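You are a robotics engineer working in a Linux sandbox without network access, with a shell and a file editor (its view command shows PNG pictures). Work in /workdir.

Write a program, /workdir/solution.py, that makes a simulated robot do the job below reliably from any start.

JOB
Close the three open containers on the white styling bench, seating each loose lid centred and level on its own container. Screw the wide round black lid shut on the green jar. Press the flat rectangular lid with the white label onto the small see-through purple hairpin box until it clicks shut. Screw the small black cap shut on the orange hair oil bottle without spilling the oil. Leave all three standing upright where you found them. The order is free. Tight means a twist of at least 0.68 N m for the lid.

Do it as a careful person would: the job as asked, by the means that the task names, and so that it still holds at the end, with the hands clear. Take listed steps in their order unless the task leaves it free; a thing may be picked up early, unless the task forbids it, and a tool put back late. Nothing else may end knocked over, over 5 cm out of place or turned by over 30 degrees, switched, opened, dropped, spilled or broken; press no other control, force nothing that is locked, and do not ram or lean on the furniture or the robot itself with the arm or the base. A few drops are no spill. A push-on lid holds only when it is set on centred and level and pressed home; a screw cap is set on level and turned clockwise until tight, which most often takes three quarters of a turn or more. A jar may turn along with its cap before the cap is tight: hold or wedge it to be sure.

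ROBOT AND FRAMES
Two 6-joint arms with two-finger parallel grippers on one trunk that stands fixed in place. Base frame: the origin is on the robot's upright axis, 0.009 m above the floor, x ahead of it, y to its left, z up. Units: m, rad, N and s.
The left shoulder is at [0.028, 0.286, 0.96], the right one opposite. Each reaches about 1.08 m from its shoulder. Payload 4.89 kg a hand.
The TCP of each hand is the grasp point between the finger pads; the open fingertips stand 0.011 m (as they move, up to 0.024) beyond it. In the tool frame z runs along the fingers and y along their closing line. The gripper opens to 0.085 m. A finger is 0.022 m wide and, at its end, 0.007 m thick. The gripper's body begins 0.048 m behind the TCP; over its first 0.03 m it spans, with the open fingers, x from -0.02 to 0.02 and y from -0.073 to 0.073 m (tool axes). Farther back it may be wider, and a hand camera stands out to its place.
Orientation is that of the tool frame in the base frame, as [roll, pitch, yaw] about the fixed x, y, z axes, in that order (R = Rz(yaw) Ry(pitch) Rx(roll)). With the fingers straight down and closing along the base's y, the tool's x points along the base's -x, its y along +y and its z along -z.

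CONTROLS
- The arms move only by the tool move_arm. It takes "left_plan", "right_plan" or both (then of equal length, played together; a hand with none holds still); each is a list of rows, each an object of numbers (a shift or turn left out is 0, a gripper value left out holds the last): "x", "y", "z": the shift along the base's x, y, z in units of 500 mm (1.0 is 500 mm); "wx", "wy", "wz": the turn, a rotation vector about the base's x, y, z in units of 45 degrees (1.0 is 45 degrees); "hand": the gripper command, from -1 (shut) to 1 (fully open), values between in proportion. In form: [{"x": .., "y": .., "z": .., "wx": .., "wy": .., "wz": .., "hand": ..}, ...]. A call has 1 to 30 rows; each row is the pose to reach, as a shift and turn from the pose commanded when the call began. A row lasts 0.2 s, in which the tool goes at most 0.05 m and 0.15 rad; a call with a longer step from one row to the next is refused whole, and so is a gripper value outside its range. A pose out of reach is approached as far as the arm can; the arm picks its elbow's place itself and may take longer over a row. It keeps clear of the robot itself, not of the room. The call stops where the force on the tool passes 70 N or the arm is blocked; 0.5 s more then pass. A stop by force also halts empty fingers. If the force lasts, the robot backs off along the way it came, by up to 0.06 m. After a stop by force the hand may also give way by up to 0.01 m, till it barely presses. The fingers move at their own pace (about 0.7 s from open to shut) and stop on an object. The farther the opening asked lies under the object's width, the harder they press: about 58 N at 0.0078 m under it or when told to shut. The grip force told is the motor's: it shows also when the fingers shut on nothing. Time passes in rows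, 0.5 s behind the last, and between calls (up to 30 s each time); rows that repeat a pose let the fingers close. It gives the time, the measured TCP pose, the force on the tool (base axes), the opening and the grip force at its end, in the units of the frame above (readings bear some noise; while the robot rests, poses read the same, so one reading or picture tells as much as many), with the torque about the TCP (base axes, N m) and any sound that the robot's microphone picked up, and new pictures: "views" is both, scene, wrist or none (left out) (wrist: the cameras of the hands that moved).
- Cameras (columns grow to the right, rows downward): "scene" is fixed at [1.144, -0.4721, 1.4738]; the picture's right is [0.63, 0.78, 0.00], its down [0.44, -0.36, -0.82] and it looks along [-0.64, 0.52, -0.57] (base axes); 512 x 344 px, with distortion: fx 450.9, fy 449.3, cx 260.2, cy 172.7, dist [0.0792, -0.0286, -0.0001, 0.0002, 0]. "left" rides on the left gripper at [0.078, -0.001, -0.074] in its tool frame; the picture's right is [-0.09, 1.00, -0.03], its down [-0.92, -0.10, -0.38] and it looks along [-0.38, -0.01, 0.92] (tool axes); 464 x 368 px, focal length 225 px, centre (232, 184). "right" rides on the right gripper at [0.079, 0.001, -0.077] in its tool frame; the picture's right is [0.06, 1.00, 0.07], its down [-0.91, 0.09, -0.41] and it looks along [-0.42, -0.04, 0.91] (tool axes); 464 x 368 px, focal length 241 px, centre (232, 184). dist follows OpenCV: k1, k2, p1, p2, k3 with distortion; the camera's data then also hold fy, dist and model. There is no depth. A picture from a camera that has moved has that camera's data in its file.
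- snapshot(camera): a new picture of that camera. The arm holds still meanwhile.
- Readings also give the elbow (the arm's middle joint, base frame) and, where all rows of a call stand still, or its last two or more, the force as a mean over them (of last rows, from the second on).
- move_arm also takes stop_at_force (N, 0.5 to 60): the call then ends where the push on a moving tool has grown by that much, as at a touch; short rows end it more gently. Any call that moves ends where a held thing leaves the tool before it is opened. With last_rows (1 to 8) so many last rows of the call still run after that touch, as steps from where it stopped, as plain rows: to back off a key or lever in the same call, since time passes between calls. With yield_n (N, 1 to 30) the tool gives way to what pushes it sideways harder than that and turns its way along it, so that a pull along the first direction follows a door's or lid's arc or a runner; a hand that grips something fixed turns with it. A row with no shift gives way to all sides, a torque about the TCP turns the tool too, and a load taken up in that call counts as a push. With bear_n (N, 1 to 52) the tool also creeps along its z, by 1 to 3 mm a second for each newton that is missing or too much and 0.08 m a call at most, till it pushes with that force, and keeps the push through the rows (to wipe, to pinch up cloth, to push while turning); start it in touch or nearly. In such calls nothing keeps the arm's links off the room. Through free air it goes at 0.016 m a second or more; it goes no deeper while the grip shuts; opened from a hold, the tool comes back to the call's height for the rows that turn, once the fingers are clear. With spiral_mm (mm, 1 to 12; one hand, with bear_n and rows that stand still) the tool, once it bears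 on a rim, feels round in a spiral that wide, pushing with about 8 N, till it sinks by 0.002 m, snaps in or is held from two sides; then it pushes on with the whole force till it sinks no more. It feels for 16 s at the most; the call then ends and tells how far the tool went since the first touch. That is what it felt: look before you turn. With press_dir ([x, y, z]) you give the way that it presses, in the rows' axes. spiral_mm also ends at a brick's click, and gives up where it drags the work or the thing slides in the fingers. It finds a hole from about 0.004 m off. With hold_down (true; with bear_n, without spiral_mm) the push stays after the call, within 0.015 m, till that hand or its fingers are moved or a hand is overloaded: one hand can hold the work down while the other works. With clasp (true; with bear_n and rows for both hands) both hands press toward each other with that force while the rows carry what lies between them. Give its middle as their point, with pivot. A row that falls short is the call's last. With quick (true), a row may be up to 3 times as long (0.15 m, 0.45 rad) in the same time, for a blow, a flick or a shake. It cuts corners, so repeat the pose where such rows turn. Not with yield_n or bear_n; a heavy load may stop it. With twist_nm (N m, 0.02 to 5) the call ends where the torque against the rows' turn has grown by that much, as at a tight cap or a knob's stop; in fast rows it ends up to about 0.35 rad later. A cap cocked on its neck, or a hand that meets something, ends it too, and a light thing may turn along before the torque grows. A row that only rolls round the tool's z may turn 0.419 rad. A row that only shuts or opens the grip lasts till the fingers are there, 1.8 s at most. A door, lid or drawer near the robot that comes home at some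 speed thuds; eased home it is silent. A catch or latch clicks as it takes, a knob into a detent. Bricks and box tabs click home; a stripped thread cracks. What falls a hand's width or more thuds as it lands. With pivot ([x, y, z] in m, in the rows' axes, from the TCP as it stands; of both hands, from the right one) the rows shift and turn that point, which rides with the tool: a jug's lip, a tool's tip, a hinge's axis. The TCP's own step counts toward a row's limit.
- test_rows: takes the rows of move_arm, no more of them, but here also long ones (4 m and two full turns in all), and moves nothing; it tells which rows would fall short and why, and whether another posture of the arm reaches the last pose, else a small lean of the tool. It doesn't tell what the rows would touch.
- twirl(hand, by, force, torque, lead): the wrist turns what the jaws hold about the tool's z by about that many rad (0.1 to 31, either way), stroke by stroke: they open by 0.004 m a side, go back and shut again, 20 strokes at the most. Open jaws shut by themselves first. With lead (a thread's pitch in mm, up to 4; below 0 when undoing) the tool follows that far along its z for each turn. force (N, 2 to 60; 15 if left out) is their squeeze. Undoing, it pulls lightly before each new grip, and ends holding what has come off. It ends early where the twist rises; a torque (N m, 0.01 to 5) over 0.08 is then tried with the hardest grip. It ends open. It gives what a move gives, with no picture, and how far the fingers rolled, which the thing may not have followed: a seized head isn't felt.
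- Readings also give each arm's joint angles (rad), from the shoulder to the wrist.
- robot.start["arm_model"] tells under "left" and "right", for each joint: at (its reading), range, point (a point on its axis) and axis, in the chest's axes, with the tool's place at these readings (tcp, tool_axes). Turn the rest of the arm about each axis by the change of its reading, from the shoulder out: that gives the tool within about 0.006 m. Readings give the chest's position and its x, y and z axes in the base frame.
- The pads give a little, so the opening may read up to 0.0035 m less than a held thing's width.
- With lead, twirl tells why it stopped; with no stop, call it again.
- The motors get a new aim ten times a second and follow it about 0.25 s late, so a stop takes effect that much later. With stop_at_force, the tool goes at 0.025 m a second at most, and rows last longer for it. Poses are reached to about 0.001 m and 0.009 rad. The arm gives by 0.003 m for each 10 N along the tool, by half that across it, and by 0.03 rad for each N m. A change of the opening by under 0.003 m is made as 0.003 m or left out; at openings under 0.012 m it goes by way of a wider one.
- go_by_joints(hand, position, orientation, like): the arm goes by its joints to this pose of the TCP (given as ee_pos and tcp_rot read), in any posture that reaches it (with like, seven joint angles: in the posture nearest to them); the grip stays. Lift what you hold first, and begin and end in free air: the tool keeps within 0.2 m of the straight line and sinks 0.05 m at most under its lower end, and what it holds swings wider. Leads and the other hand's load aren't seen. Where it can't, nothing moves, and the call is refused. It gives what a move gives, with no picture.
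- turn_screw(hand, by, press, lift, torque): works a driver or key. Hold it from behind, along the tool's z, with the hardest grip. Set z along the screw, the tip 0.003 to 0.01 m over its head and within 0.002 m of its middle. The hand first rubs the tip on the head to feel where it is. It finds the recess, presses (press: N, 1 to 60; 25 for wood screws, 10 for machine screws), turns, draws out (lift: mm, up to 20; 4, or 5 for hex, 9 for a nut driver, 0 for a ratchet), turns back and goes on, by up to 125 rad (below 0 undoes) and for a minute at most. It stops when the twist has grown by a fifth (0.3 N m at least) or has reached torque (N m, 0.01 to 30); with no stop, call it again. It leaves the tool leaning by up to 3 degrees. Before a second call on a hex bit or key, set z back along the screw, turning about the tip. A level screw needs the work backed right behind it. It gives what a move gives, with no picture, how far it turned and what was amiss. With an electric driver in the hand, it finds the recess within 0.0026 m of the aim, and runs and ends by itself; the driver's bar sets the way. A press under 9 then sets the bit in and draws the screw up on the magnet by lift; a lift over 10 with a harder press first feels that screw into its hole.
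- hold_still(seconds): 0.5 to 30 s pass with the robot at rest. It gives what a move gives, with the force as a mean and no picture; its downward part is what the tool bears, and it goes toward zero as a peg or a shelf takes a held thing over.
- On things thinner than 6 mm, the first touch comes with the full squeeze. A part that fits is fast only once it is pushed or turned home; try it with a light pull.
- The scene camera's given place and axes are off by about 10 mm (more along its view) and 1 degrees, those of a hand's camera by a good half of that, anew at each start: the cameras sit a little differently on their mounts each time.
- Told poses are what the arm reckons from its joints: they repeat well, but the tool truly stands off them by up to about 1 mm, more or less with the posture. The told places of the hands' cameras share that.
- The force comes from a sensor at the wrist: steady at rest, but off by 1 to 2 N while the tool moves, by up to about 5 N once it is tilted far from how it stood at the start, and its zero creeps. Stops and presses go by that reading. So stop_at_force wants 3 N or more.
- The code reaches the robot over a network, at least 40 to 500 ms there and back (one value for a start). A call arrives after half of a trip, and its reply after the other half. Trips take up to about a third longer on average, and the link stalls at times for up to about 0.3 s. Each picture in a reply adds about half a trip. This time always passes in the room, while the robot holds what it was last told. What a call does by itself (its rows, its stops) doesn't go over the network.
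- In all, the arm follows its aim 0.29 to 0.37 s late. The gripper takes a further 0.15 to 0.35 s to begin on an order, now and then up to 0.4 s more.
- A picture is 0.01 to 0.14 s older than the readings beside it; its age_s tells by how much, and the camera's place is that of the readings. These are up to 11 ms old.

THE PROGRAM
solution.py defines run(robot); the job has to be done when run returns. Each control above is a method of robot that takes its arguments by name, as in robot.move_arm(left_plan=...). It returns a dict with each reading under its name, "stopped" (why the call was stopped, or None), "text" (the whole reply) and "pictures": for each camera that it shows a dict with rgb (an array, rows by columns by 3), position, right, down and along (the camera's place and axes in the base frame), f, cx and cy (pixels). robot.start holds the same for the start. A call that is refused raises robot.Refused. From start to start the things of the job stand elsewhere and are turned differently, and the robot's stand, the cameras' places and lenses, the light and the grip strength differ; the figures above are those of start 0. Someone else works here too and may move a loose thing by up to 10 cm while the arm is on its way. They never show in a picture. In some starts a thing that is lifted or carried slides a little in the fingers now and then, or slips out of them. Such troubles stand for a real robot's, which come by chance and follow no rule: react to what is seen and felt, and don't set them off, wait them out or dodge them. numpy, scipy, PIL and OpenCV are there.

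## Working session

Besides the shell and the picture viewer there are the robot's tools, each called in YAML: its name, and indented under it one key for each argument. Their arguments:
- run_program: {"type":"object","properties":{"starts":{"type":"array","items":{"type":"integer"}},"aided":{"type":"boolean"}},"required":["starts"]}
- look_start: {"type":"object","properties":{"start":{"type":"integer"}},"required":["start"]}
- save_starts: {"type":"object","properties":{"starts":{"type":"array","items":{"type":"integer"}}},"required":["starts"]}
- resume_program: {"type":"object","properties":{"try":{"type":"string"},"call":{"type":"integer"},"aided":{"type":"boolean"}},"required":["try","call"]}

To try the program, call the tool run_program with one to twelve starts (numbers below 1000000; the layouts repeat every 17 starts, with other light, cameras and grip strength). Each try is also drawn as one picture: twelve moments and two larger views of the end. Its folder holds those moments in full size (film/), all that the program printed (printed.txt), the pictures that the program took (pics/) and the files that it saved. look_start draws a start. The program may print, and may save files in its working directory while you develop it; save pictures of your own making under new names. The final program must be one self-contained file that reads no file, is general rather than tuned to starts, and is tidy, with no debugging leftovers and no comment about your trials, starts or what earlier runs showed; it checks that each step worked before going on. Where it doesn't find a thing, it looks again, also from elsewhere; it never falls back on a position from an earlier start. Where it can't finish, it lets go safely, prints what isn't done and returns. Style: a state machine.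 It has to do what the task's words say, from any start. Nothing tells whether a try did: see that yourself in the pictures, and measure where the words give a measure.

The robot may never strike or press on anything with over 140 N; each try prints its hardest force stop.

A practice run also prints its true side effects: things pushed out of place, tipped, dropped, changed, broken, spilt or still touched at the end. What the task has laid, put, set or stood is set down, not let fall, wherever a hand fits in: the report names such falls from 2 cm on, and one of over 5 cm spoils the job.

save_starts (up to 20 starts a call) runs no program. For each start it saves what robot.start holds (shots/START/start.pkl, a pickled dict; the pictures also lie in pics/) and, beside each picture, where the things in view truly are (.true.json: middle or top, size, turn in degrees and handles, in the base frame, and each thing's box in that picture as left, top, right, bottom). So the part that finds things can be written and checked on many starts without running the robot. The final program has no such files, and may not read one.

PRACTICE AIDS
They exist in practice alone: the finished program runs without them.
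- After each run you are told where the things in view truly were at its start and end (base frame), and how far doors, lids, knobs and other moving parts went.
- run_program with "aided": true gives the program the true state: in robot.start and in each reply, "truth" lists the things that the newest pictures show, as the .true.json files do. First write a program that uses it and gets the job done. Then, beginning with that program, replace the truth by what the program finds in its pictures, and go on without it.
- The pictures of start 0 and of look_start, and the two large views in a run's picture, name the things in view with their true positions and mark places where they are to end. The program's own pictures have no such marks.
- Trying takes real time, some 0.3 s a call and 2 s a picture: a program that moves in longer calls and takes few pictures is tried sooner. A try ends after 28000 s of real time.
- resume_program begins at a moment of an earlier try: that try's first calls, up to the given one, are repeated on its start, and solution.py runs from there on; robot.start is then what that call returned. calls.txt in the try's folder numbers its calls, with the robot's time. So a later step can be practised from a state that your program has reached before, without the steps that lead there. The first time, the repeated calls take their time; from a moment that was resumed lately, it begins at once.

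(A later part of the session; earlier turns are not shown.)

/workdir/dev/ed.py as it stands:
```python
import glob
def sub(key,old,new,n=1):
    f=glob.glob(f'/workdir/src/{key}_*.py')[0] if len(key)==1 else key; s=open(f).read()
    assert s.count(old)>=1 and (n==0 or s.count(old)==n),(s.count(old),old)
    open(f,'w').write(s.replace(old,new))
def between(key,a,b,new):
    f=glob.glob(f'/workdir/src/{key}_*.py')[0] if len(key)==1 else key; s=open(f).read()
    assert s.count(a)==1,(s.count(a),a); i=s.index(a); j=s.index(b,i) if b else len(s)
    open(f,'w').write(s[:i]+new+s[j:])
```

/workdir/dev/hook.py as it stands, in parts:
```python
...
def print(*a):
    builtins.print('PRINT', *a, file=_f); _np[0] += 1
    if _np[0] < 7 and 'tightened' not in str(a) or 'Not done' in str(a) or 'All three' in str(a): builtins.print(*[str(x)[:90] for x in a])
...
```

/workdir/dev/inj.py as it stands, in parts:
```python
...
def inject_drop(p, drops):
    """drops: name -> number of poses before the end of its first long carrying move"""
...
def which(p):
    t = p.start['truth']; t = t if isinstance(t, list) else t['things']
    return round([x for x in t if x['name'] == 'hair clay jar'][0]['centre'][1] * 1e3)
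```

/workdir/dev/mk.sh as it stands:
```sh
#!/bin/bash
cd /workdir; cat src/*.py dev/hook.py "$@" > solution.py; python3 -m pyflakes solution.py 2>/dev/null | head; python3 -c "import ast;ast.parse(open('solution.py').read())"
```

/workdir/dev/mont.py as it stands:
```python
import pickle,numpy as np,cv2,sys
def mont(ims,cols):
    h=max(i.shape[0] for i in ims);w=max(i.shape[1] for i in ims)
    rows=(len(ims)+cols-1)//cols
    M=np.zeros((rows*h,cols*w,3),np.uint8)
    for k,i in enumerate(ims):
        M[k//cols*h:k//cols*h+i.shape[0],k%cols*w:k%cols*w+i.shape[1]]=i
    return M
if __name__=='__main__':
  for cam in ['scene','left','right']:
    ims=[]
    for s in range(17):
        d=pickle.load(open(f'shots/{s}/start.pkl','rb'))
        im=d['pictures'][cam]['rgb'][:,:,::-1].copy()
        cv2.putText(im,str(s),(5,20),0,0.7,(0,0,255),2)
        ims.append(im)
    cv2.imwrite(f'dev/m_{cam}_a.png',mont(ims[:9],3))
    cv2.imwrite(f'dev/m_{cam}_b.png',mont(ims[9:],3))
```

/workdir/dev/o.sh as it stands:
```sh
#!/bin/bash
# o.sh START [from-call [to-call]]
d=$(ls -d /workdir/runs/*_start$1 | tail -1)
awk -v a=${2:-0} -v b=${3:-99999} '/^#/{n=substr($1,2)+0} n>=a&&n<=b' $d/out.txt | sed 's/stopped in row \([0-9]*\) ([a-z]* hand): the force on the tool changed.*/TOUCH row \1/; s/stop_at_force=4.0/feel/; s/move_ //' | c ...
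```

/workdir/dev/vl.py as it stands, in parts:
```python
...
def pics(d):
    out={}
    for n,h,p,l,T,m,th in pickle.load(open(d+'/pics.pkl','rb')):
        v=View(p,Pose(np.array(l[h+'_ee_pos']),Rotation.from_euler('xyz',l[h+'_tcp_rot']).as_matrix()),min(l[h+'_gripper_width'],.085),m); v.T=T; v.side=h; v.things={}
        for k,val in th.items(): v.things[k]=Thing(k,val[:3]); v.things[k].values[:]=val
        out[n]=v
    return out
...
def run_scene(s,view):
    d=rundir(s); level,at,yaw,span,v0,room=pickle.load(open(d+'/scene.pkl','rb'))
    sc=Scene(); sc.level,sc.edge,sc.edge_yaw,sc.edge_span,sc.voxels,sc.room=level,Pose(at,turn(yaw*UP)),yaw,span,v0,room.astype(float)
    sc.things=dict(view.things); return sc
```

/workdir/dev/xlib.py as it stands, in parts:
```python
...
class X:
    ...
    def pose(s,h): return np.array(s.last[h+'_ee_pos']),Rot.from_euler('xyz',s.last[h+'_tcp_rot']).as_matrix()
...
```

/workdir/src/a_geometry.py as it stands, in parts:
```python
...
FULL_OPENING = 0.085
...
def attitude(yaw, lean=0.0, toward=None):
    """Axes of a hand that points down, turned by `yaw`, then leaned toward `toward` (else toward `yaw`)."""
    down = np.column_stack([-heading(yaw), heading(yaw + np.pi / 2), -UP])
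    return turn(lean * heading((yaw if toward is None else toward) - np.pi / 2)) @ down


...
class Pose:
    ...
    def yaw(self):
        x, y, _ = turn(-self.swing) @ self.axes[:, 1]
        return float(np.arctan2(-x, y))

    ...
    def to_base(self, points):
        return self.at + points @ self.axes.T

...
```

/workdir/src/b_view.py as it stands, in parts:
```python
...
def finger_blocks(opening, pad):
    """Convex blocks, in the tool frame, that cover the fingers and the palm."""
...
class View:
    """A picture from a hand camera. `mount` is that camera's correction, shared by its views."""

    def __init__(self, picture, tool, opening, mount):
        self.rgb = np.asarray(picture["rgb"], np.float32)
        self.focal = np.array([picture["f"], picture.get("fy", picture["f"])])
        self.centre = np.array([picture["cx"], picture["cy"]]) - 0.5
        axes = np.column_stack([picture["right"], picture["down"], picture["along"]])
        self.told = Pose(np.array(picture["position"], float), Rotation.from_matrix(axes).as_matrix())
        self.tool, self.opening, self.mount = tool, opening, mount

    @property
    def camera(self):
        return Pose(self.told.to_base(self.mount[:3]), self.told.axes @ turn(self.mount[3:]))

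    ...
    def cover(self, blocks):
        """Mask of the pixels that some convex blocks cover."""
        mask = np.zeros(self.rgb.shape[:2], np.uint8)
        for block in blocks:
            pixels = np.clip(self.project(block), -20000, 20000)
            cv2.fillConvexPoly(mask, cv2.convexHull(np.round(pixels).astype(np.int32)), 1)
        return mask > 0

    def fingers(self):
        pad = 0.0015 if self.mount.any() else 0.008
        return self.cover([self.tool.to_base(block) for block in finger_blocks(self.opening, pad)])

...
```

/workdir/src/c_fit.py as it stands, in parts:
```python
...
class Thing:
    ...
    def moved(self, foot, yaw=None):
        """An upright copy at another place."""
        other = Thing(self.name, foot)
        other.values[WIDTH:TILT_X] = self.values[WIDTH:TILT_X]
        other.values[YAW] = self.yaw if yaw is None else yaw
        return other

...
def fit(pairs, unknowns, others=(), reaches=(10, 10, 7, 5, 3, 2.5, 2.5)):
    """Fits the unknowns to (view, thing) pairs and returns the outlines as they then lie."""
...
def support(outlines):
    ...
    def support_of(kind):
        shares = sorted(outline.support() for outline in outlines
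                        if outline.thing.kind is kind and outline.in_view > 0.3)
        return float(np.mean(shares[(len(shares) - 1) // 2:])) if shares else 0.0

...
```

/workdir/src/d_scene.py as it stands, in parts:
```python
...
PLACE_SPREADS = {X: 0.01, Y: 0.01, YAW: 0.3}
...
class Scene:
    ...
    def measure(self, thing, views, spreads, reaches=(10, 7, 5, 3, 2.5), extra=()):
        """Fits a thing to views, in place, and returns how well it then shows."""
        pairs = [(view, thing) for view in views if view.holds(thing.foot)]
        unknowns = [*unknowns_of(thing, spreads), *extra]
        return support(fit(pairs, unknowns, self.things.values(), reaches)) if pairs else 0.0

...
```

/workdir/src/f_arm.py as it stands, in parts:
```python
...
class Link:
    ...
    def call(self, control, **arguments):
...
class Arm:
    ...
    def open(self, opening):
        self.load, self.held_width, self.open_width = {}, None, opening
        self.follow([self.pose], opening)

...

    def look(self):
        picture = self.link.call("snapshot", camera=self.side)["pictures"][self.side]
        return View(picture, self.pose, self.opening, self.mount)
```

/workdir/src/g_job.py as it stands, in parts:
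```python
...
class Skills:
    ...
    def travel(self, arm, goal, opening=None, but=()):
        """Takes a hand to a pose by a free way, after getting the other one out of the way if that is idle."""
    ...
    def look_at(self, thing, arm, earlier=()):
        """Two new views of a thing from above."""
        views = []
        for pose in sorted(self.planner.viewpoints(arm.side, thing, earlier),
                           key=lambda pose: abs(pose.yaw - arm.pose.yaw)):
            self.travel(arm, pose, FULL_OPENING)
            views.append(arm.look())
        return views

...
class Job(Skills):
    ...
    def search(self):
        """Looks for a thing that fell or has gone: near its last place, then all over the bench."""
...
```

```bash
cd /workdir && dev/o.sh 20 350 | grep TRUE | cut -c1-200; grep -h TRUE runs/022_start20/out.txt | tail -1; cat dev/vl.py dev/show.py; python3 dev/show.py 20:292,294,296,298,300,308
```

```text
#365 look r TRUE bottle[745 -96 790-916 y-6 t0] cap[745 -96 900-920 y124 t0]
#378 look r TRUE bottle[908 -93 801-927 y-6 t0] cap[908 -93 911-931 y124 t0]
#384 look r TRUE bottle[907 -93 790-916 y-6 t0] cap[907 -93 900-920 y124 t0]
#370 look r TRUE bottle[908 -94 790-916 y-16 t0] cap[908 -94 900-920 y-57 t0]
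import pickle,sys,glob,time
sys.path.insert(0,'/workdir/dev')
from mont import mont
for f in sorted(glob.glob('/workdir/src/[a-e]_*.py')): exec(compile(open(f).read(),f,'exec'))
NAMES={'jar':'hair clay jar','bottle':'hair oil bottle','box':'hairpin box','box lid':'hairpin box lid','jar lid':'jarlid','cap':'cap'}
def load(d):
    L=pickle.load(open(d+'/log.pkl','rb')); T=pickle.load(open(d+'/truth.pkl','rb'))
    M={h:np.zeros(6) for h in SIDE}; V=[]
    for tag,r in L:
        for h,p in r['pictures'].items():
            if h=='scene': continue
            v=View(p,Pose(np.array(r[h+'_ee_pos']),Rotation.from_euler('xyz',r[h+'_tcp_rot']).as_matrix()),r[h+'_gripper_width'],M[h]); v.tag=tag; v.side=h; V.append(v)
    return V,T,M
def tthing(n,t):
    th=Thing(n,[*t['centre'][:2],t['foot_top_z'][0]],np.radians(t['yaw']) if 'box' in n else 0); return th
def err(th,t):
    e=f"{th.name}: d=({(th.foot[0]-t['centre'][0])*1e3:.1f},{(th.foot[1]-t['centre'][1])*1e3:.1f},{(th.foot[2]-t['foot_top_z'][0])*1e3:.1f}) w{(th.width-t['size'][1])*1e3:+.1f} top{(th.top[2]-t['foot_top_z'][1])*1e3:+.1f}"
    if not th.is_round: e+=f" yaw{np.degrees(wrap(th.yaw-np.radians(t['yaw']),np.pi)):+.1f} L{(th.width*th.values[LONG_SIDE]-t['size'][0])*1e3:+.1f}"
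    return e
def crop(o,size=230):
    v=o.view; px=v.project(o.thing.vertices()); c=(px.min(0)+px.max(0))/2; r=np.ptp(px,axis=0).max()/2*1.3+4; k=size/2/r
    A=np.array([[k,0,size/2-k*c[0]],[0,k,size/2-k*c[1]]]); im=cv2.warpAffine(v.rgb.astype(np.uint8)[:,:,::-1],A,(size,size),flags=cv2.INTER_CUBIC)
    f=lambda p:np.round(((p-c)*k+size/2)*16).astype(np.int32)
    cv2.polylines(im,[cv2.convexHull(f(px))],True,(255,255,0),1,cv2.LINE_AA,4)
    for p in f(o.edge): cv2.circle(im,tuple(int(a) for a in p),14,(0,0,255),-1,cv2.LINE_AA,4)
    cv2.putText(im,f'{o.support():.2f} {o.in_view:.2f}',(2,12),0,0.45,(255,0,0)); return im
RUNS={int(d.split('start')[1])%17:d for d in glob.glob('/workdir/runs/01[12]_start*')}
def true_things(T):
    th={}
    for n in NAMES:
        t=T[NAMES[n]]; a=tthing(n,t); a.values[WIDTH]=t['size'][1]; a.values[HEIGHT]=t['size'][2]
        if 'box' in n: a.values[LONG_SIDE]=t['size'][0]/t['size'][1]
        th[n]=a
    return th
def calibrated(s):
    V,T,M=load(RUNS[s]); th=true_things(T); R=[t for t in th.values() if t.is_round]
    U=[Unknown([M[h]],i,[.006,.006,.012,.012,.012,.012][i]) for h in M for i in range(6)]
    for t in R: U+=unknowns_of(t,{X:.0004,Y:.0004,WIDTH:.002})
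    fit([(v,t) for v in V for t in R],U,R,(12,12,10,8,6,4,3,2.5,2.5))
    return V,T,M,true_things(T)
DBG=[]
RUNS2={int(d.split('start')[1])%17:d for d in glob.glob('/workdir/runs/013_start*')}
def scene_of(s):
    sc=Scene(); sc.things,sc.level,sc.edge,sc.edge_span,sc.voxels,sc.room,T=pickle.load(open(f'/tmp/scene{s}.pkl','rb')); sc.edge_yaw=np.arctan2(sc.edge.axes[1,0],sc.edge.axes[0,0]); return sc
def pics(d):
    out={}
    for n,h,p,l,T,m,th in pickle.load(open(d+'/pics.pkl','rb')):
        v=View(p,Pose(np.array(l[h+'_ee_pos']),Rotation.from_euler('xyz',l[h+'_tcp_rot']).as_matrix()),min(l[h+'_gripper_width'],.085),m); v.T=T; v.side=h; v.things={}
        for k,val in th.items(): v.things[k]=Thing(k,val[:3]); v.things[k].values[:]=val
        out[n]=v
    return out
def rundir(s): return sorted(glob.glob(f'/workdir/runs/*_start{s}'))[-1] if '_' not in str(s) else f'/workdir/runs/{s}'
def run_scene(s,view):
    d=rundir(s); level,at,yaw,span,v0,room=pickle.load(open(d+'/scene.pkl','rb'))
    sc=Scene(); sc.level,sc.edge,sc.edge_yaw,sc.edge_span,sc.voxels,sc.room=level,Pose(at,turn(yaw*UP)),yaw,span,v0,room.astype(float)
    sc.things=dict(view.things); return sc
from vl import *
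ims=[]
for a in sys.argv[1:]:
    s,ns=a.split(':'); P=pics(rundir(s))
    for n in ns.split(','):
        v=P[int(n)]; im=np.ascontiguousarray(v.rgb.astype(np.uint8)[:,:,::-1])
        for t in v.things.values():
            if v.holds(t.foot): cv2.polylines(im,[cv2.convexHull(np.round(v.project(t.vertices())*16).astype(np.int32))],True,(255,255,0),1,cv2.LINE_AA,4)
        cv2.putText(im,f'{s} #{n}',(3,15),0,0.5,(0,0,255)); ims.append(im)
cv2.imwrite('/workdir/dev/a.png',mont(ims,min(3,len(ims))))
```

View /workdir/dev/a.png

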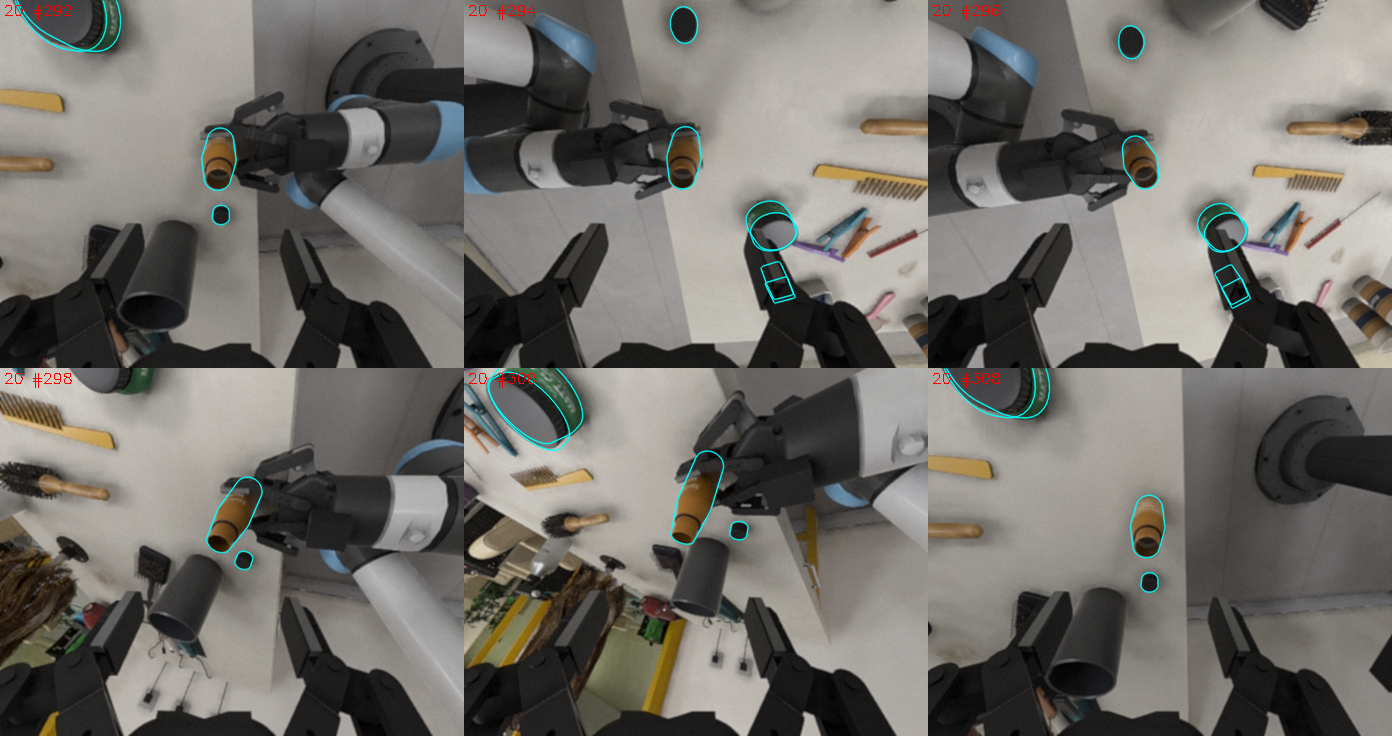

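```bash
cd /workdir && cat > dev/h1.py <<'E'
from vl import *
import re
for d in sorted(glob.glob('/workdir/runs/02*_start*'))+sorted(glob.glob('/workdir/runs/018_start*')):
    L=open(d+'/out.txt').read().split('\n'); P=pics(d)
    for i,l in enumerate(L):
        if 'STATE fetch_lid' in l:
            name=l.split()[-1]; ns=[int(x.split()[0][1:]) for x in L[i:i+12] if ' look ' in x][:2]
            hl=[x for x in L[:i] if x.startswith('#')][-1]
            m=re.search(r'p\((\S+) (\S+) (\S+)\) yaw(\S+) .* w(\S+)',hl); hp=Pose(np.array([float(m[k]) for k in (1,2,3)])*1e-3,attitude(np.radians(float(m[4])),np.pi/2)); w=float(m[5])*1e-3
            V=[P[n] for n in ns]; sc=run_scene(d.split('/')[-1],V[0]); out=[]
            T=V[1].T[name]
            for mode in (0,1):
                if mode:
                    for v in V:
                        f=v.fingers()|v.cover([hp.to_base(b) for b in finger_blocks(w,0.0015)]); v.fingers=lambda f=f:f
                t=V[0].things[name].moved(V[0].things[name].foot); mk=sc.measure(t,V,PLACE_SPREADS)
                iv=[o.in_view for o in fit([(v,t) for v in V],[],sc.things.values(),())]
                out.append(f"{mk:.2f} iv{np.round(iv,2)} err{np.round((t.foot[:2]-T['centre'][:2])*1e3,1)}")
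            print(d[-11:],name,*out,sep='  ')
E
cd dev && python3 h1.py
```

```text
020_start13  jar  0.71 iv[0.92 0.92] err[ 0.1 -0.4]  0.83 iv[0.46 0.38] err[ 0.2 -0. ]
020_start13  bottle  0.64 iv[0.79 0.79] err[-0.3 -0.3]  0.89 iv[0.44 0.29] err[-0.2 -0.3]
020_start15  jar  0.68 iv[0.92 0.92] err[-0.2 -0.9]  0.83 iv[0.42 0.43] err[-0.1 -0.8]
020_start15  bottle  0.63 iv[0.83 0.82] err[-0.7 -0.9]  0.88 iv[0.43 0.33] err[-0.7 -0.9]
/020_start4  jar  0.77 iv[0.93 0.93] err[-0.2  0.1]  0.88 iv[0.46 0.44] err[-0.   0.2]
/020_start4  bottle  0.57 iv[0.81 0.79] err[-0.7 -0.2]  0.81 iv[0.47 0.32] err[-0.8 -1. ]
/020_start9  jar  0.66 iv[0.91 0.91] err[0.3 0.1]  0.94 iv[0.39 0.39] err[0.4 0.2]
/020_start9  bottle  0.63 iv[0.8 0.8] err[-0.2 -0.5]  0.78 iv[0.45 0.31] err[-0.2 -0.6]
021_start26  jar  0.65 iv[0.92 0.92] err[-0.3 -0.9]  0.80 iv[0.41 0.43] err[-0.  -0.8]
021_start26  bottle  0.59 iv[0.79 0.81] err[-0.1 -0.4]  0.92 iv[0.45 0.3 ] err[-0.1 -0.4]
/021_start3  jar  0.74 iv[0.92 0.93] err[-0.5  0.1]  0.82 iv[0.43 0.4 ] err[-0.5  0.2]
/021_start3  bottle  0.67 iv[0.8  0.82] err[-0.4  0.4]  0.80 iv[0.39 0.33] err[-0.5  0.5]
022_start20  jar  0.59 iv[0.92 0.93] err[-0.5  0.6]  0.76 iv[0.44 0.43] err[-0.6  0.6]
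022_start20  jar  0.62 iv[0.93 0.93] err[-1.   1.3]  0.71 iv[0.43 0.38] err[-0.9  1.4]
022_start20  bottle  0.59 iv[0.81 0.81] err[-0.6  0.1]  0.92 iv[0.4  0.27] err[-0.6  0.1]
022_start20  bottle  0.54 iv[0.81 0.81] err[-1.2  0.5]  0.79 iv[0.39 0.29] err[-1.2  0.5]
022_start22  jar  0.67 iv[0.94 0.94] err[-0.5 -0.3]  0.84 iv[0.47 0.46] err[-0.4 -0.3]
022_start22  jar  0.65 iv[0.94 0.94] err[-0.5 -0.4]  0.87 iv[0.48 0.46] err[-0.4 -0.2]
022_start22  bottle  0.66 iv[0.85 0.85] err[-0.8 -0.3]  0.93 iv[0.36 0.33] err[-0.9 -0.4]
022_start22  bottle  0.68 iv[0.83 0.85] err[-0.8  0.2]  0.95 iv[0.37 0.3 ] err[-0.8  0.1]
022_start24  jar  0.59 iv[0.95 0.95] err[-0.1  0.5]  0.77 iv[0.46 0.47] err[-0.1  0.7]
022_start24  jar  0.62 iv[0.95 0.95] err[-0.1  1.1]  0.79 iv[0.47 0.43] err[0.1 1.3]
022_start24  bottle  0.67 iv[0.82 0.81] err[-0.6 -0.6]  0.83 iv[0.38 0.34] err[-0.5 -0.6]
022_start24  bottle  0.60 iv[0.82 0.84] err[-0.7 -0.9]  0.79 iv[0.38 0.34] err[-0.8 -1.1]
023_start20  jar  0.67 iv[0.93 0.93] err[-1.1  0.7]  0.84 iv[0.44 0.39] err[-1.1  0.8]
023_start20  jar  0.61 iv[0.93 0.93] err[-1.3  0.6]  0.82 iv[0.4  0.36] err[-1.3  0.9]
023_start20  bottle  0.52 iv[0.81 0.81] err[-0.9  0.3]  0.68 iv[0.37 0.3 ] err[-0.9  0.4]
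023_start20  bottle  0.58 iv[0.81 0.81] err[-0.6  1. ]  0.96 iv[0.39 0.29] err[-0.5  1. ]
023_start22  jar  0.71 iv[0.94 0.94] err[-0.8 -0.3]  0.76 iv[0.47 0.44] err[-0.7  0.1]
023_start22  bottle  0.68 iv[0.83 0.85] err[-0.5 -0.8]  0.85 iv[0.37 0.32] err[-0.6 -0.8]
/018_start1  jar  0.72 iv[0.94 0.93] err[ 0.2 -0.1]  0.82 iv[0.72 0.66] err[ 0.3 -0.1]
/018_start1  bottle  0.59 iv[0.83 0.83] err[-0.2 -0.3]  0.85 iv[0.49 0.37] err[-0.1 -0.3]
018_start11  jar  0.77 iv[0.94 0.93] err[-0.1 -0.3]  0.82 iv[0.69 0.63] err[-0.1 -0.3]
018_start11  bottle  0.61 iv[0.8  0.81] err[ 0.6 -0.1]  0.79 iv[0.39 0.39] err[ 0.5 -0.1]
018_start14  jar  0.73 iv[0.92 0.92] err[-1.1 -0.6]  0.79 iv[0.68 0.64] err[-1.2 -0.6]
018_start14  bottle  0.64 iv[0.79 0.79] err[ 0.2 -0.3]  0.79 iv[0.45 0.45] err[ 0.2 -0.4]
/018_start4  jar  0.74 iv[0.93 0.93] err[-0.7 -0.3]  0.87 iv[0.69 0.62] err[-0.6 -0.1]
/018_start7  jar  0.67 iv[0.93 0.92] err[0.3 0.3]  0.76 iv[0.52 0.53] err[0.5 0.3]
/018_start7  bottle  0.66 iv[0.78 0.82] err[-0.3  1. ]  0.91 iv[0.39 0.36] err[-0.2  1.1]
/018_start9  jar  0.77 iv[0.91 0.92] err[-0.4  0.3]  0.91 iv[0.68 0.63] err[-0.2  0.4]
/018_start9  bottle  0.59 iv[0.79 0.8 ] err[0.3 0.4]  0.75 iv[0.47 0.41] err[0.3 0.2]
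```

```bash
cd /workdir && python3 - <<'E'
import sys; sys.path.insert(0,'dev')
from ed import *
sub('b','''    """A picture from a hand camera. `mount` is that camera's correction, shared by its views."""

    def __init__(self, picture, tool, opening, mount):''','''    """A picture from a hand camera.

    `hands` are the poses and openings of the hands in sight; `mount` is the camera's correction, shared by its views.
    """

    def __init__(self, picture, hands, mount):''')
sub('b','self.tool, self.opening, self.mount = tool, opening, mount','self.hands, self.mount = hands, mount')
sub('b','''        return self.cover([self.tool.to_base(block) for block in finger_blocks(self.opening, pad)])''',
'''        return self.cover(pose.to_base(block) for pose, opening in self.hands for block in finger_blocks(opening, pad))''')
sub('f','''    def look(self):
        picture = self.link.call("snapshot", camera=self.side)["pictures"][self.side]
        return View(picture, self.pose, self.opening, self.mount)''','''    def look(self, other=None):
        """A new view from this hand, which may have the other one in sight."""
        picture = self.link.call("snapshot", camera=self.side)["pictures"][self.side]
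        return View(picture, [(arm.pose, arm.opening) for arm in (self, other) if arm], self.mount)''')
sub('g','''            self.travel(arm, pose, FULL_OPENING)
            views.append(arm.look())''','''            self.travel(arm, pose, FULL_OPENING)
            views.append(arm.look(self.holder))''')
sub('c','outline.in_view > 0.3','outline.in_view > 0.25')
sub('dev/vl.py',"v=View(p,Pose(np.array(r[h+'_ee_pos']),Rotation.from_euler('xyz',r[h+'_tcp_rot']).as_matrix()),r[h+'_gripper_width'],M[h])","v=View(p,[(Pose(np.array(r[h+'_ee_pos']),Rotation.from_euler('xyz',r[h+'_tcp_rot']).as_matrix()),r[h+'_gripper_width'])],M[h])")
sub('dev/vl.py',"v=View(p,Pose(np.array(l[h+'_ee_pos']),Rotation.from_euler('xyz',l[h+'_tcp_rot']).as_matrix()),min(l[h+'_gripper_width'],.085),m)","v=View(p,[(Pose(np.array(l[h+'_ee_pos']),Rotation.from_euler('xyz',l[h+'_tcp_rot']).as_matrix()),min(l[h+'_gripper_width'],.085))],m); v.tool=v.hands[0][0]")
E
grep -n "\.tool\b\|view.opening" src/*.py
cat > /tmp/f4.py <<'E'
def DEV_INIT(p):
    w = which(p)
    if w == -263: inject_drop(p, {'box lid': 2, 'jar': 3, 'jar lid': 0, 'bottle': 3, 'cap': 0, 'bottle+cap': 4})
    elif w == -138: inject_drop(p, {'box lid': 1, 'jar lid': 2, 'jar+jar lid': 5, 'cap': 7})
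    else: inject_drop(p, {'box lid': 3, 'jar lid': 1, 'cap': 3})
E
dev/mk.sh dev/inj.py /tmp/f4.py
```

```text
(no output)
```

run_program:
  starts: [20,22,24]
  aided: true

```text
start 20: the program ran to its end; ended at 549 s after 245 calls; force stops 8, the hardest at 92 N; side effects: wax green was pushed out of place; the hand isn't clear of wax green/cap; picture: runs/024_start20/film.png
truly, at the start (base frame, m): hair clay jar middle [0.872, -0.263, 0.816], turned -86.0 degrees; hairpin box middle [0.892, -0.437, 0.81], turned 106.0 degrees; hair oil bottle middle [0.907, -0.093, 0.853], turned 2.0 degrees; hairpin box lid middle [0.753, -0.299, 0.793], turned -125.0 degrees; lid middle [0.774, 0.037, 0.8], turned -128.0 degrees; brush pot middle [0.875, 0.085, 0.861], turned -167.0 degrees; lid middle [0.804, -0.166, 0.797], turned -38.0 degrees
truly, at the end (base frame, m): 
truly, parts that move: teal straightener switch turns from -10 (shut) to 10 (open) degrees: -10 at the start, -10 to -10 on the way, -10 at the end; teal straightener arm turns from -6 (shut) to 0 (open) degrees: -6 at the start, -6 to -6 on the way, -6 at the end; curling tong switch turns from -10 (shut) to 10 (open) degrees: -10 at the start, -10 to -10 on the way, -10 at the end; curling tong lever turns from 0 (shut) to 22 (open) degrees: -0 at the start, -0 to -0 on the way, -0 at the end; brush drawer slides from 0 (shut) to 365 (open) mm: 0 at the start, 0 to 0 on the way, 0 at the end; purple clip jaw turns from 0 (shut) to 32 (open) degrees: -0 at the start, -0 to -0 on the way, -0 at the end; orange clip jaw turns from 0 (shut) to 32 (open) degrees: -0 at the start, -0 to -0 on the way, -0 at the end; teal clip jaw turns from 0 (shut) to 32 (open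) degrees: -0 at the start, -0 to -0 on the way, -0 at the end
Setback: injected drop of box lid
Setback: the box lid is nowhere to be seen
Setback: injected drop of jar
Setback: injected drop of jar lid
Setback: the right hand was stopped: stopped in row 3 (right hand): the force on the tool 
Setback: the right hand was stopped: stopped in row 3 (right hand): the force on the tool 
Not done: the box is not closed; the jar is not closed; the bottle is not closed; the jar

start 22: the program ran to its end; ended at 1625 s after 646 calls; force stops 0; side effects: none; picture: runs/024_start22/film.png
truly, at the start (base frame, m): hair clay jar middle [0.863, -0.138, 0.716], turned 94.0 degrees; hairpin box middle [0.846, -0.332, 0.71], turned 139.0 degrees; hair oil bottle middle [0.833, 0.007, 0.748], turned 1.0 degrees; hairpin box lid middle [0.751, -0.21, 0.696], turned -58.0 degrees; brush pot middle [0.856, 0.16, 0.751], turned 112.0 degrees; lid middle [0.75, 0.124, 0.702], turned -69.0 degrees; hairpin middle [0.84, -0.34, 0.697], turned 142.0 degrees; hairpin middle [0.846, -0.332, 0.697], turned 138.0 degrees; lid middle [0.77, -0.08, 0.699], turned -57.0 degrees; teal straightener arm middle [0.97, 0.499, 0.735], turned to -6.0 degrees (shut -6.0, open 0.0)
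truly, at the end (base frame, m): hair clay jar middle [0.864, -0.138, 0.729], turned 94.0 degrees; hairpin box middle [0.847, -0.331, 0.71], turned 138.0 degrees; hair oil bottle middle [0.834, 0.009, 0.748], turned -14.0 degrees; hairpin box lid middle [0.847, -0.331, 0.731], turned -41.0 degrees; hairpin middle [0.846, -0.332, 0.697], turned 138.0 degrees
truly, parts that move: teal straightener arm turns from -6 (shut) to 0 (open) degrees: -6 at the start, -6 to -6 on the way, -6 at the end; teal straightener switch turns from -10 (shut) to 10 (open) degrees: -10 at the start, -10 to -10 on the way, -10 at the end; curling tong switch turns from -10 (shut) to 10 (open) degrees: -10 at the start, -10 to -10 on the way, -10 at the end; curling tong lever turns from 0 (shut) to 22 (open) degrees: -0 at the start, -0 to -0 on the way, -0 at the end; brush drawer slides from 0 (shut) to 354 (open) mm: 0 at the start, 0 to 0 on the way, 0 at the end; red dryer heat switch turns from -10 (shut) to 10 (open) degrees: -10 at the start, -10 to -10 on the way, -10 at the end; red dryer power switch turns from -10 (shut) to 10 (open) degrees: -10 at the start, -10 to -10 on the way, -10 at the end; teal clip jaw turns from 0 (shut) to 32 (open) degrees: -0 at the start, -0 to -0 on the way, -0 at the end
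Setback: injected drop of box lid
Setback: injected drop of jar lid
Setback: the jar lid did not sink onto the jar
Setback: the jar lid did not sink onto the jar
Setback: the jar lid did not sink onto the jar
Setback: the jar is not near the place where it was
Not done: the jar is not closed; the jar is not back in its place.

start 24: the program ran to its end; ended at 2375 s after 927 calls; force stops 0; side effects: wax green was pushed out of place; picture: runs/024_start24/film.png
truly, at the start (base frame, m): hair clay jar middle [0.861, -0.101, 0.767], turned -72.0 degrees; hairpin box middle [0.721, -0.388, 0.761], turned -50.0 degrees; hair oil bottle middle [0.72, 0.076, 0.801], turned 80.0 degrees; hairpin middle [0.712, -0.395, 0.747], turned -55.0 degrees; hairpin middle [0.721, -0.388, 0.747], turned -51.0 degrees; hairpin middle [0.729, -0.381, 0.747], turned -47.0 degrees; lid middle [0.833, 0.05, 0.751], turned -84.0 degrees; lid middle [0.766, -0.033, 0.749], turned -107.0 degrees; hairpin box lid middle [0.784, -0.262, 0.745], turned -74.0 degrees
truly, at the end (base frame, m): hair clay jar middle [0.859, -0.107, 0.78], turned -72.0 degrees; hairpin box middle [0.721, -0.388, 0.761], turned -51.0 degrees; hair oil bottle middle [0.72, 0.078, 0.801], turned 66.0 degrees; hairpin box lid middle [0.721, -0.388, 0.783], turned -50.0 degrees; hairpin middle [0.713, -0.395, 0.747], turned -55.0 degrees; brush pot middle [0.75, -0.627, 0.809], turned 116.0 degrees
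truly, parts that move: teal straightener switch turns from -10 (shut) to 10 (open) degrees: -10 at the start, -10 to -10 on the way, -10 at the end; teal straightener arm turns from -6 (shut) to 0 (open) degrees: -6 at the start, -6 to -6 on the way, -6 at the end; curling tong switch turns from -10 (shut) to 10 (open) degrees: -10 at the start, -10 to -10 on the way, -10 at the end; curling tong lever turns from 0 (shut) to 22 (open) degrees: -0 at the start, -0 to -0 on the way, -0 at the end; brush drawer slides from 0 (shut) to 368 (open) mm: 0 at the start, 0 to 0 on the way, 0 at the end; purple clip jaw turns from 0 (shut) to 32 (open) degrees: -0 at the start, -0 to -0 on the way, -0 at the end; teal clip jaw turns from 0 (shut) to 32 (open) degrees: -0 at the start, -0 to -0 on the way, -0 at the end; orange clip jaw turns from 0 (shut) to 32 (open) degrees: -0 at the start, -0 to -0 on the way, -0 at the end
Setback: injected drop of box lid
Setback: injected drop of jar lid
Setback: the jar lid did not sink onto the jar
Setback: the jar lid did not sink onto the jar
Setback: the jar lid did not sink onto the jar
Setback: injected drop of cap
Not done: the jar is not closed; the jar is not back in its place.
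```

```bash
cd /workdir && dev/o.sh 20 60 | grep -E "STATE|PRINT|INJECT|TRUE|depth|found|stops so" | grep -v -E "choose|release_c" | cut -c1-190 | head -48; echo; for s in 22 24; do echo == $s; dev/o.sh $s 60 | grep -E "PRINT|INJECT|TRUE.*(jar lid|cap)|seat depth|found" | cut -c1-170 | head -24; done
```

```text
#66 look r TRUE box lid[754 -300 790-797 y-125 t0]
  STATE lay_box_lid box
  INJECT drop box lid 12 of 14 80.37
PRINT Setback: injected drop of box lid
  STATE recover box
  STATE search box
PRINT Setback: the box lid is nowhere to be seen
  STATE recover box
  STATE bring_to_edge jar
  INJECT drop jar 14 of 17 69.27
PRINT Setback: injected drop of jar
  STATE recover jar
  STATE search jar
  found jar (751.2 -252.8 815.1) -0.00 0.00
  STATE bring_to_edge jar
  STATE hold_container jar
  STATE fetch_lid jar
  STATE seat_lid jar
  INJECT drop jar lid 8 of 8 96.06
PRINT Setback: injected drop of jar lid
  STATE recover jar
  STATE search jar
  found jar lid (738.7 -243.8 838.4) -0.00 0.00
  STATE shift_lid jar
#208 r n3  t=486 p(782.9 -124.8 845.2) yaw-60 l0.5 F(-1.2 0.1 4.0) Tz-0.04 w70.1 g58 stops so far: 1, the hardest at 84 N stopped in row 3 (right hand): the force on the tool passed its limi
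PRINT Setback: the right hand was stopped: stopped in row 3 (right hand): the force on the tool passed its limit at 84 N (the readings are from after the stop); the commanded pose is now the
  STATE recover jar
#209 r n7  t=488 p(784.3 -86.1 844.9) yaw-60 l0.6 F(-6.5 -8.1 48.4) Tz0.04 w70.1 g58 stops so far: 1, the hardest at 84 N
#210 r n3  t=490 p(785.8 -85.5 844.4) yaw-60 l0.8 F(-0.6 -0.1 2.8) Tz-0.01 w70.1 g57 stops so far: 2, the hardest at 84 N stopped in row 3 (right hand): the force on the tool passed its limi
PRINT Setback: the right hand was stopped: stopped in row 3 (right hand): the force on the tool passed its limit at 82 N (the readings are from after the stop); the commanded pose is now the
  STATE recover jar
#211 r n6  t=492 p(786.8 -85.6 844.1) yaw-60 l1.0 F(-3.8 -1.0 45.0) Tz-0.01 w70.1 g59 stops so far: 2, the hardest at 84 N
#212 r n2  t=493 p(788.7 -85.4 840.0) yaw-60 l0.9 F(0.0 -0.1 -0.9) Tz-0.01 w70.1 g56 stops so far: 3, the hardest at 84 N stopped in row 2 (right hand): the force on the tool passed its limi
PRINT Setback: the right hand was stopped: stopped in row 2 (right hand): the force on the tool passed its limit at 84 N (the readings are from after the stop); the commanded pose is now the
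  STATE recover jar
#213 r n5  t=495 p(790.8 -85.2 838.5) yaw-60 l1.4 F(-5.0 -1.8 32.5) Tz0.01 w70.1 g58 stops so far: 3, the hardest at 84 N
#214 r n2  t=496 p(790.9 -85.1 838.3) yaw-60 l1.5 F(-3.7 -2.9 64.0) Tz0.00 w70.1 g58 stops so far: 3, the hardest at 84 N
PRINT Setback: the right hand fell short of its aim
  STATE recover jar
#215 r n5  t=498 p(793.6 -69.3 834.5) yaw-60 l1.6 F(0.4 0.2 -1.4) Tz-0.02 w70.1 g58 stops so far: 4, the hardest at 92 N stopped in row 5 (right hand): the force on the tool passed its limit
PRINT Setback: the right hand was stopped: stopped in row 5 (right hand): the force on the tool passed its limit at 92 N (the readings are from after the stop); the commanded pose is now the
  STATE recover jar
#216 r n5  t=500 p(794.7 -69.1 834.0) yaw-60 l1.6 F(-1.1 -0.1 22.4) Tz0.05 w70.3 g58 stops so far: 4, the hardest at 92 N
#217 r n2  t=501 p(795.2 -68.5 833.8) yaw-60 l1.8 F(2.3 1.3 45.8) Tz-0.03 w70.1 g58 stops so far: 4, the hardest at 92 N
PRINT Setback: the right hand fell short of its aim
  STATE recover jar
#218 r n5  t=503 p(795.6 -68.2 833.6) yaw-60 l2.0 F(-6.2 -1.1 69.0) Tz0.03 w70.3 g58 stops so far: 4, the hardest at 92 N
#219 r n2  t=504 p(796.2 -68.0 831.9) yaw-60 l2.1 F(-0.5 0.0 1.1) Tz-0.02 w71.3 g58 stops so far: 5, the hardest at 92 N stopped in row 2 (right hand): the force on the tool passed its limit

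== 22
  INJECT drop box lid 9 of 10 78.84
PRINT Setback: injected drop of box lid
  found box lid (832.0 -312.7 729.2) -40.07 0.00
#157 look r TRUE jar lid[769 -80 693-706 y-57 t0]
  INJECT drop jar lid 5 of 7 81.86
PRINT Setback: injected drop of jar lid
#168 look r TRUE jar lid[805 -94 693-706 y-39 t180]
  found jar lid (804.8 -94.0 698.9) 0.00 0.00
#205 look r TRUE jar[747 -169 693-739 y94 t0] jar lid[747 -168 762-775 y-39 t180]
  seat depth (-0.5 -0.6 1.3)
PRINT Setback: the jar lid did not sink onto the jar
#220 look r TRUE jar[747 -168 693-739 y94 t0] jar lid[862 -174 693-706 y-39 t180]
#248 look r TRUE jar lid[862 -173 693-706 y-39 t180]
#250 look r TRUE jar lid[746 -168 762-775 y-39 t180]
  seat depth (0.3 -0.5 1.1)
PRINT Setback: the jar lid did not sink onto the jar
#266 look r TRUE jar lid[853 -152 693-706 y-41 t180]
#297 look r TRUE jar lid[747 -168 762-775 y-41 t180]
  seat depth (0.3 0.1 1.0)
PRINT Setback: the jar lid did not sink onto the jar
#311 look r TRUE jar[748 -168 693-739 y94 t0] jar lid[852 -151 693-706 y-41 t180]
PRINT Setback: the jar is not near the place where it was
PRINT Setback: the jar is nowhere to be seen
PRINT Setback: the jar is not near the place where it was
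== 24
  INJECT drop box lid 8 of 11 76.88
PRINT Setback: injected drop of box lid
  found box lid (750.1 -321.3 744.0) -52.74 0.00
  INJECT drop jar lid 7 of 8 87.83
PRINT Setback: injected drop of jar lid
  found jar lid (789.7 -83.6 748.5) -0.00 0.00
#204 look r TRUE jar[733 -147 742-791 y-73 t0] jar lid[790 -84 742-756 y-15 t180]
#206 look r TRUE jar lid[733 -146 814-828 y-15 t180]
  seat depth (-0.1 -0.7 1.2)
PRINT Setback: the jar lid did not sink onto the jar
#220 look r TRUE jar lid[849 -151 742-756 y-15 t180]
#249 look r TRUE jar lid[733 -147 813-828 y-15 t180]
  seat depth (1.2 -0.0 1.4)
PRINT Setback: the jar lid did not sink onto the jar
#264 look r TRUE jar lid[851 -151 742-756 y-15 t180]
#296 look r TRUE jar lid[733 -147 815-829 y-15 t180]
  seat depth (-0.4 -0.1 1.6)
PRINT Setback: the jar lid did not sink onto the jar
#310 look r TRUE jar lid[848 -152 742-756 y-15 t180]
#322 look r TRUE jar[860 -102 754-803 y-73 t0] jar lid[840 -167 742-756 y-16 t180]
#328 look r TRUE jar[858 -110 742-791 y-70 t0] jar lid[835 -181 742-756 y-17 t180]
#378 look l TRUE cap[832 50 742-761 y-84 t0]
  INJECT drop cap 6 of 9 135.00
PRINT Setback: injected drop of cap
```

View /workdir/runs/024_start20/film.png

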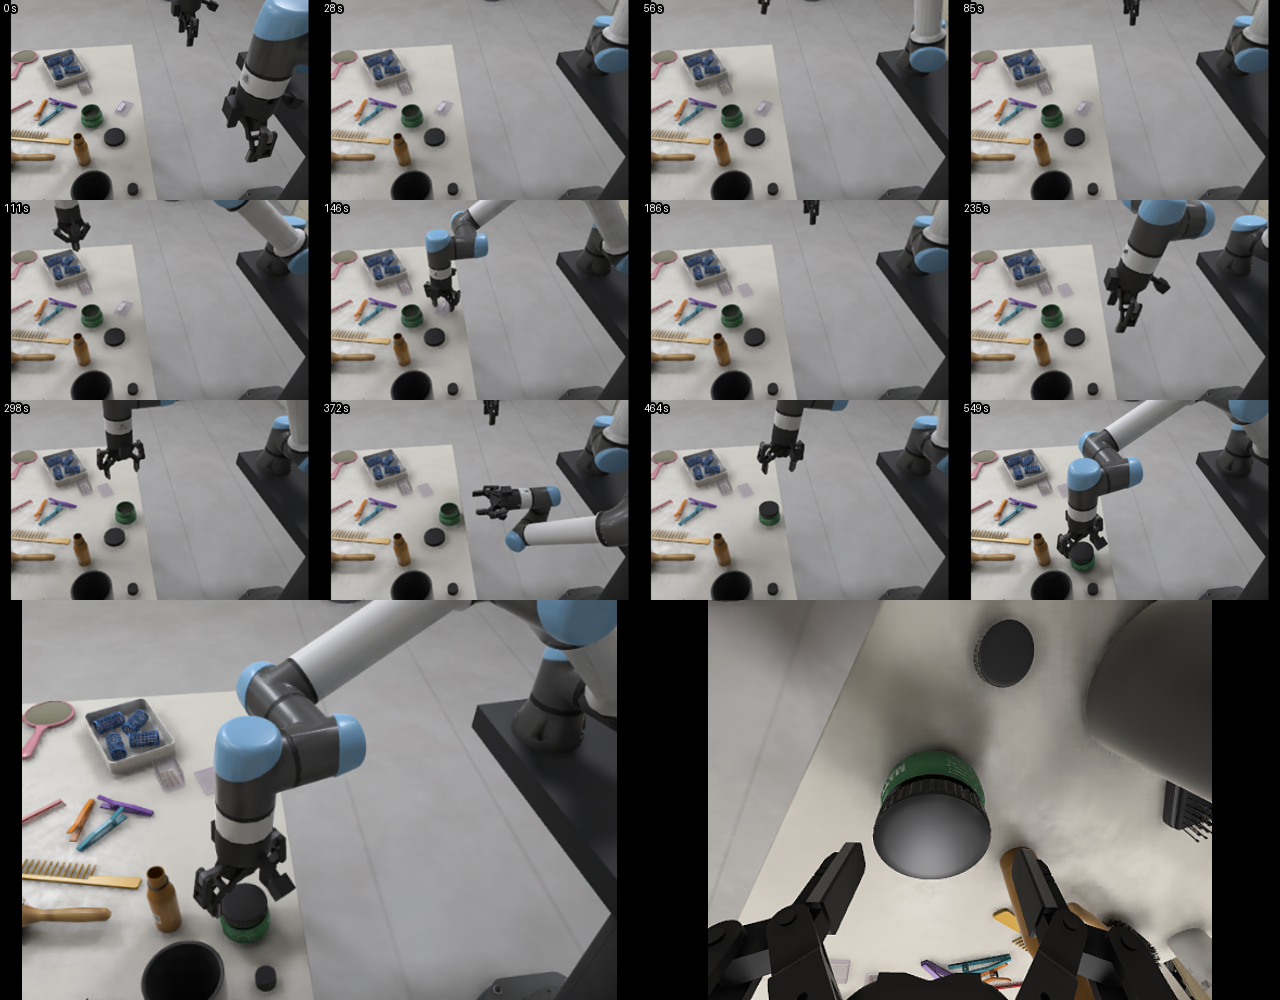

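```bash
cd /workdir && dev/o.sh 20 68 84 | grep look; dev/o.sh 22 192 205 | grep look | cut -c1-60;  dev/o.sh 22 330 | grep -E "PRINT|INJECT|TRUE.*cap|found" | cut -c1-150 | grep -v "the jar" | head; dev/o.sh 24 378 | grep -E "PRINT|INJECT|TRUE.*cap|found" | cut -c1-150 | grep -v "the jar" | head -12
```

```text
#73 look r
#75 look r
#77 look r
#79 look r
#82 look l
#84 look l
#192 look r
#194 look r
#196 look r
#199 look r
#203 look r
#205 look r TRUE jar[747 -169 693-739 y94 t0] jar lid[747 -1
  INJECT drop cap 3 of 10 58.05
PRINT Setback: injected drop of cap
#544 look l TRUE bottle[741 -8 693-803 y1 t0] cap[747 71 693-722 y149 t90]
  found cap (746.7 70.9 707.1) -0.00 89.15
#564 look r TRUE cap[761 263 693-710 y-118 t0]
#594 look l TRUE cap[741 -9 829-846 y-118 t0]
PRINT The cap is tightened with 1.14 N m.
#615 look l TRUE bottle[740 -8 693-803 y-14 t0] cap[740 -8 789-806 y-44 t0]
#631 look r TRUE bottle[740 -9 693-803 y-14 t0] cap[740 -9 789-806 y-44 t0]
#633 look r TRUE bottle[833 8 704-815 y-14 t0] cap[833 8 800-818 y-44 t0]
#378 look l TRUE cap[832 50 742-761 y-84 t0]
  INJECT drop cap 6 of 9 135.00
PRINT Setback: injected drop of cap
#389 look l TRUE cap[818 59 742-761 y-84 t0]
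  found cap (818.0 58.1 750.6) 0.11 0.00
#428 look l TRUE cap[764 122 883-902 y-84 t0]
PRINT The cap is tightened with 0.97 N m.
#451 look l TRUE bottle[761 124 742-861 y66 t0] cap[761 124 845-864 y-7 t0]
#464 look l TRUE bottle[720 78 754-872 y66 t0] cap[720 78 857-876 y-7 t0]
#470 look l TRUE bottle[720 78 742-861 y66 t0] cap[720 78 845-864 y-7 t0]
  found jar lid (664.4 131.6 825.4) 0.00 46.45
PRINT Setback: the left fingers shut to 0.0000 m instead of 0.0734 m
```

```bash
cd /workdir && python3 dev/show.py 20:73,75 22:194,199 24:201,204 2>&1 | tail -1 || true; python3 dev/show.py 20:73 22:194,199
```

```text
KeyError: 201
```

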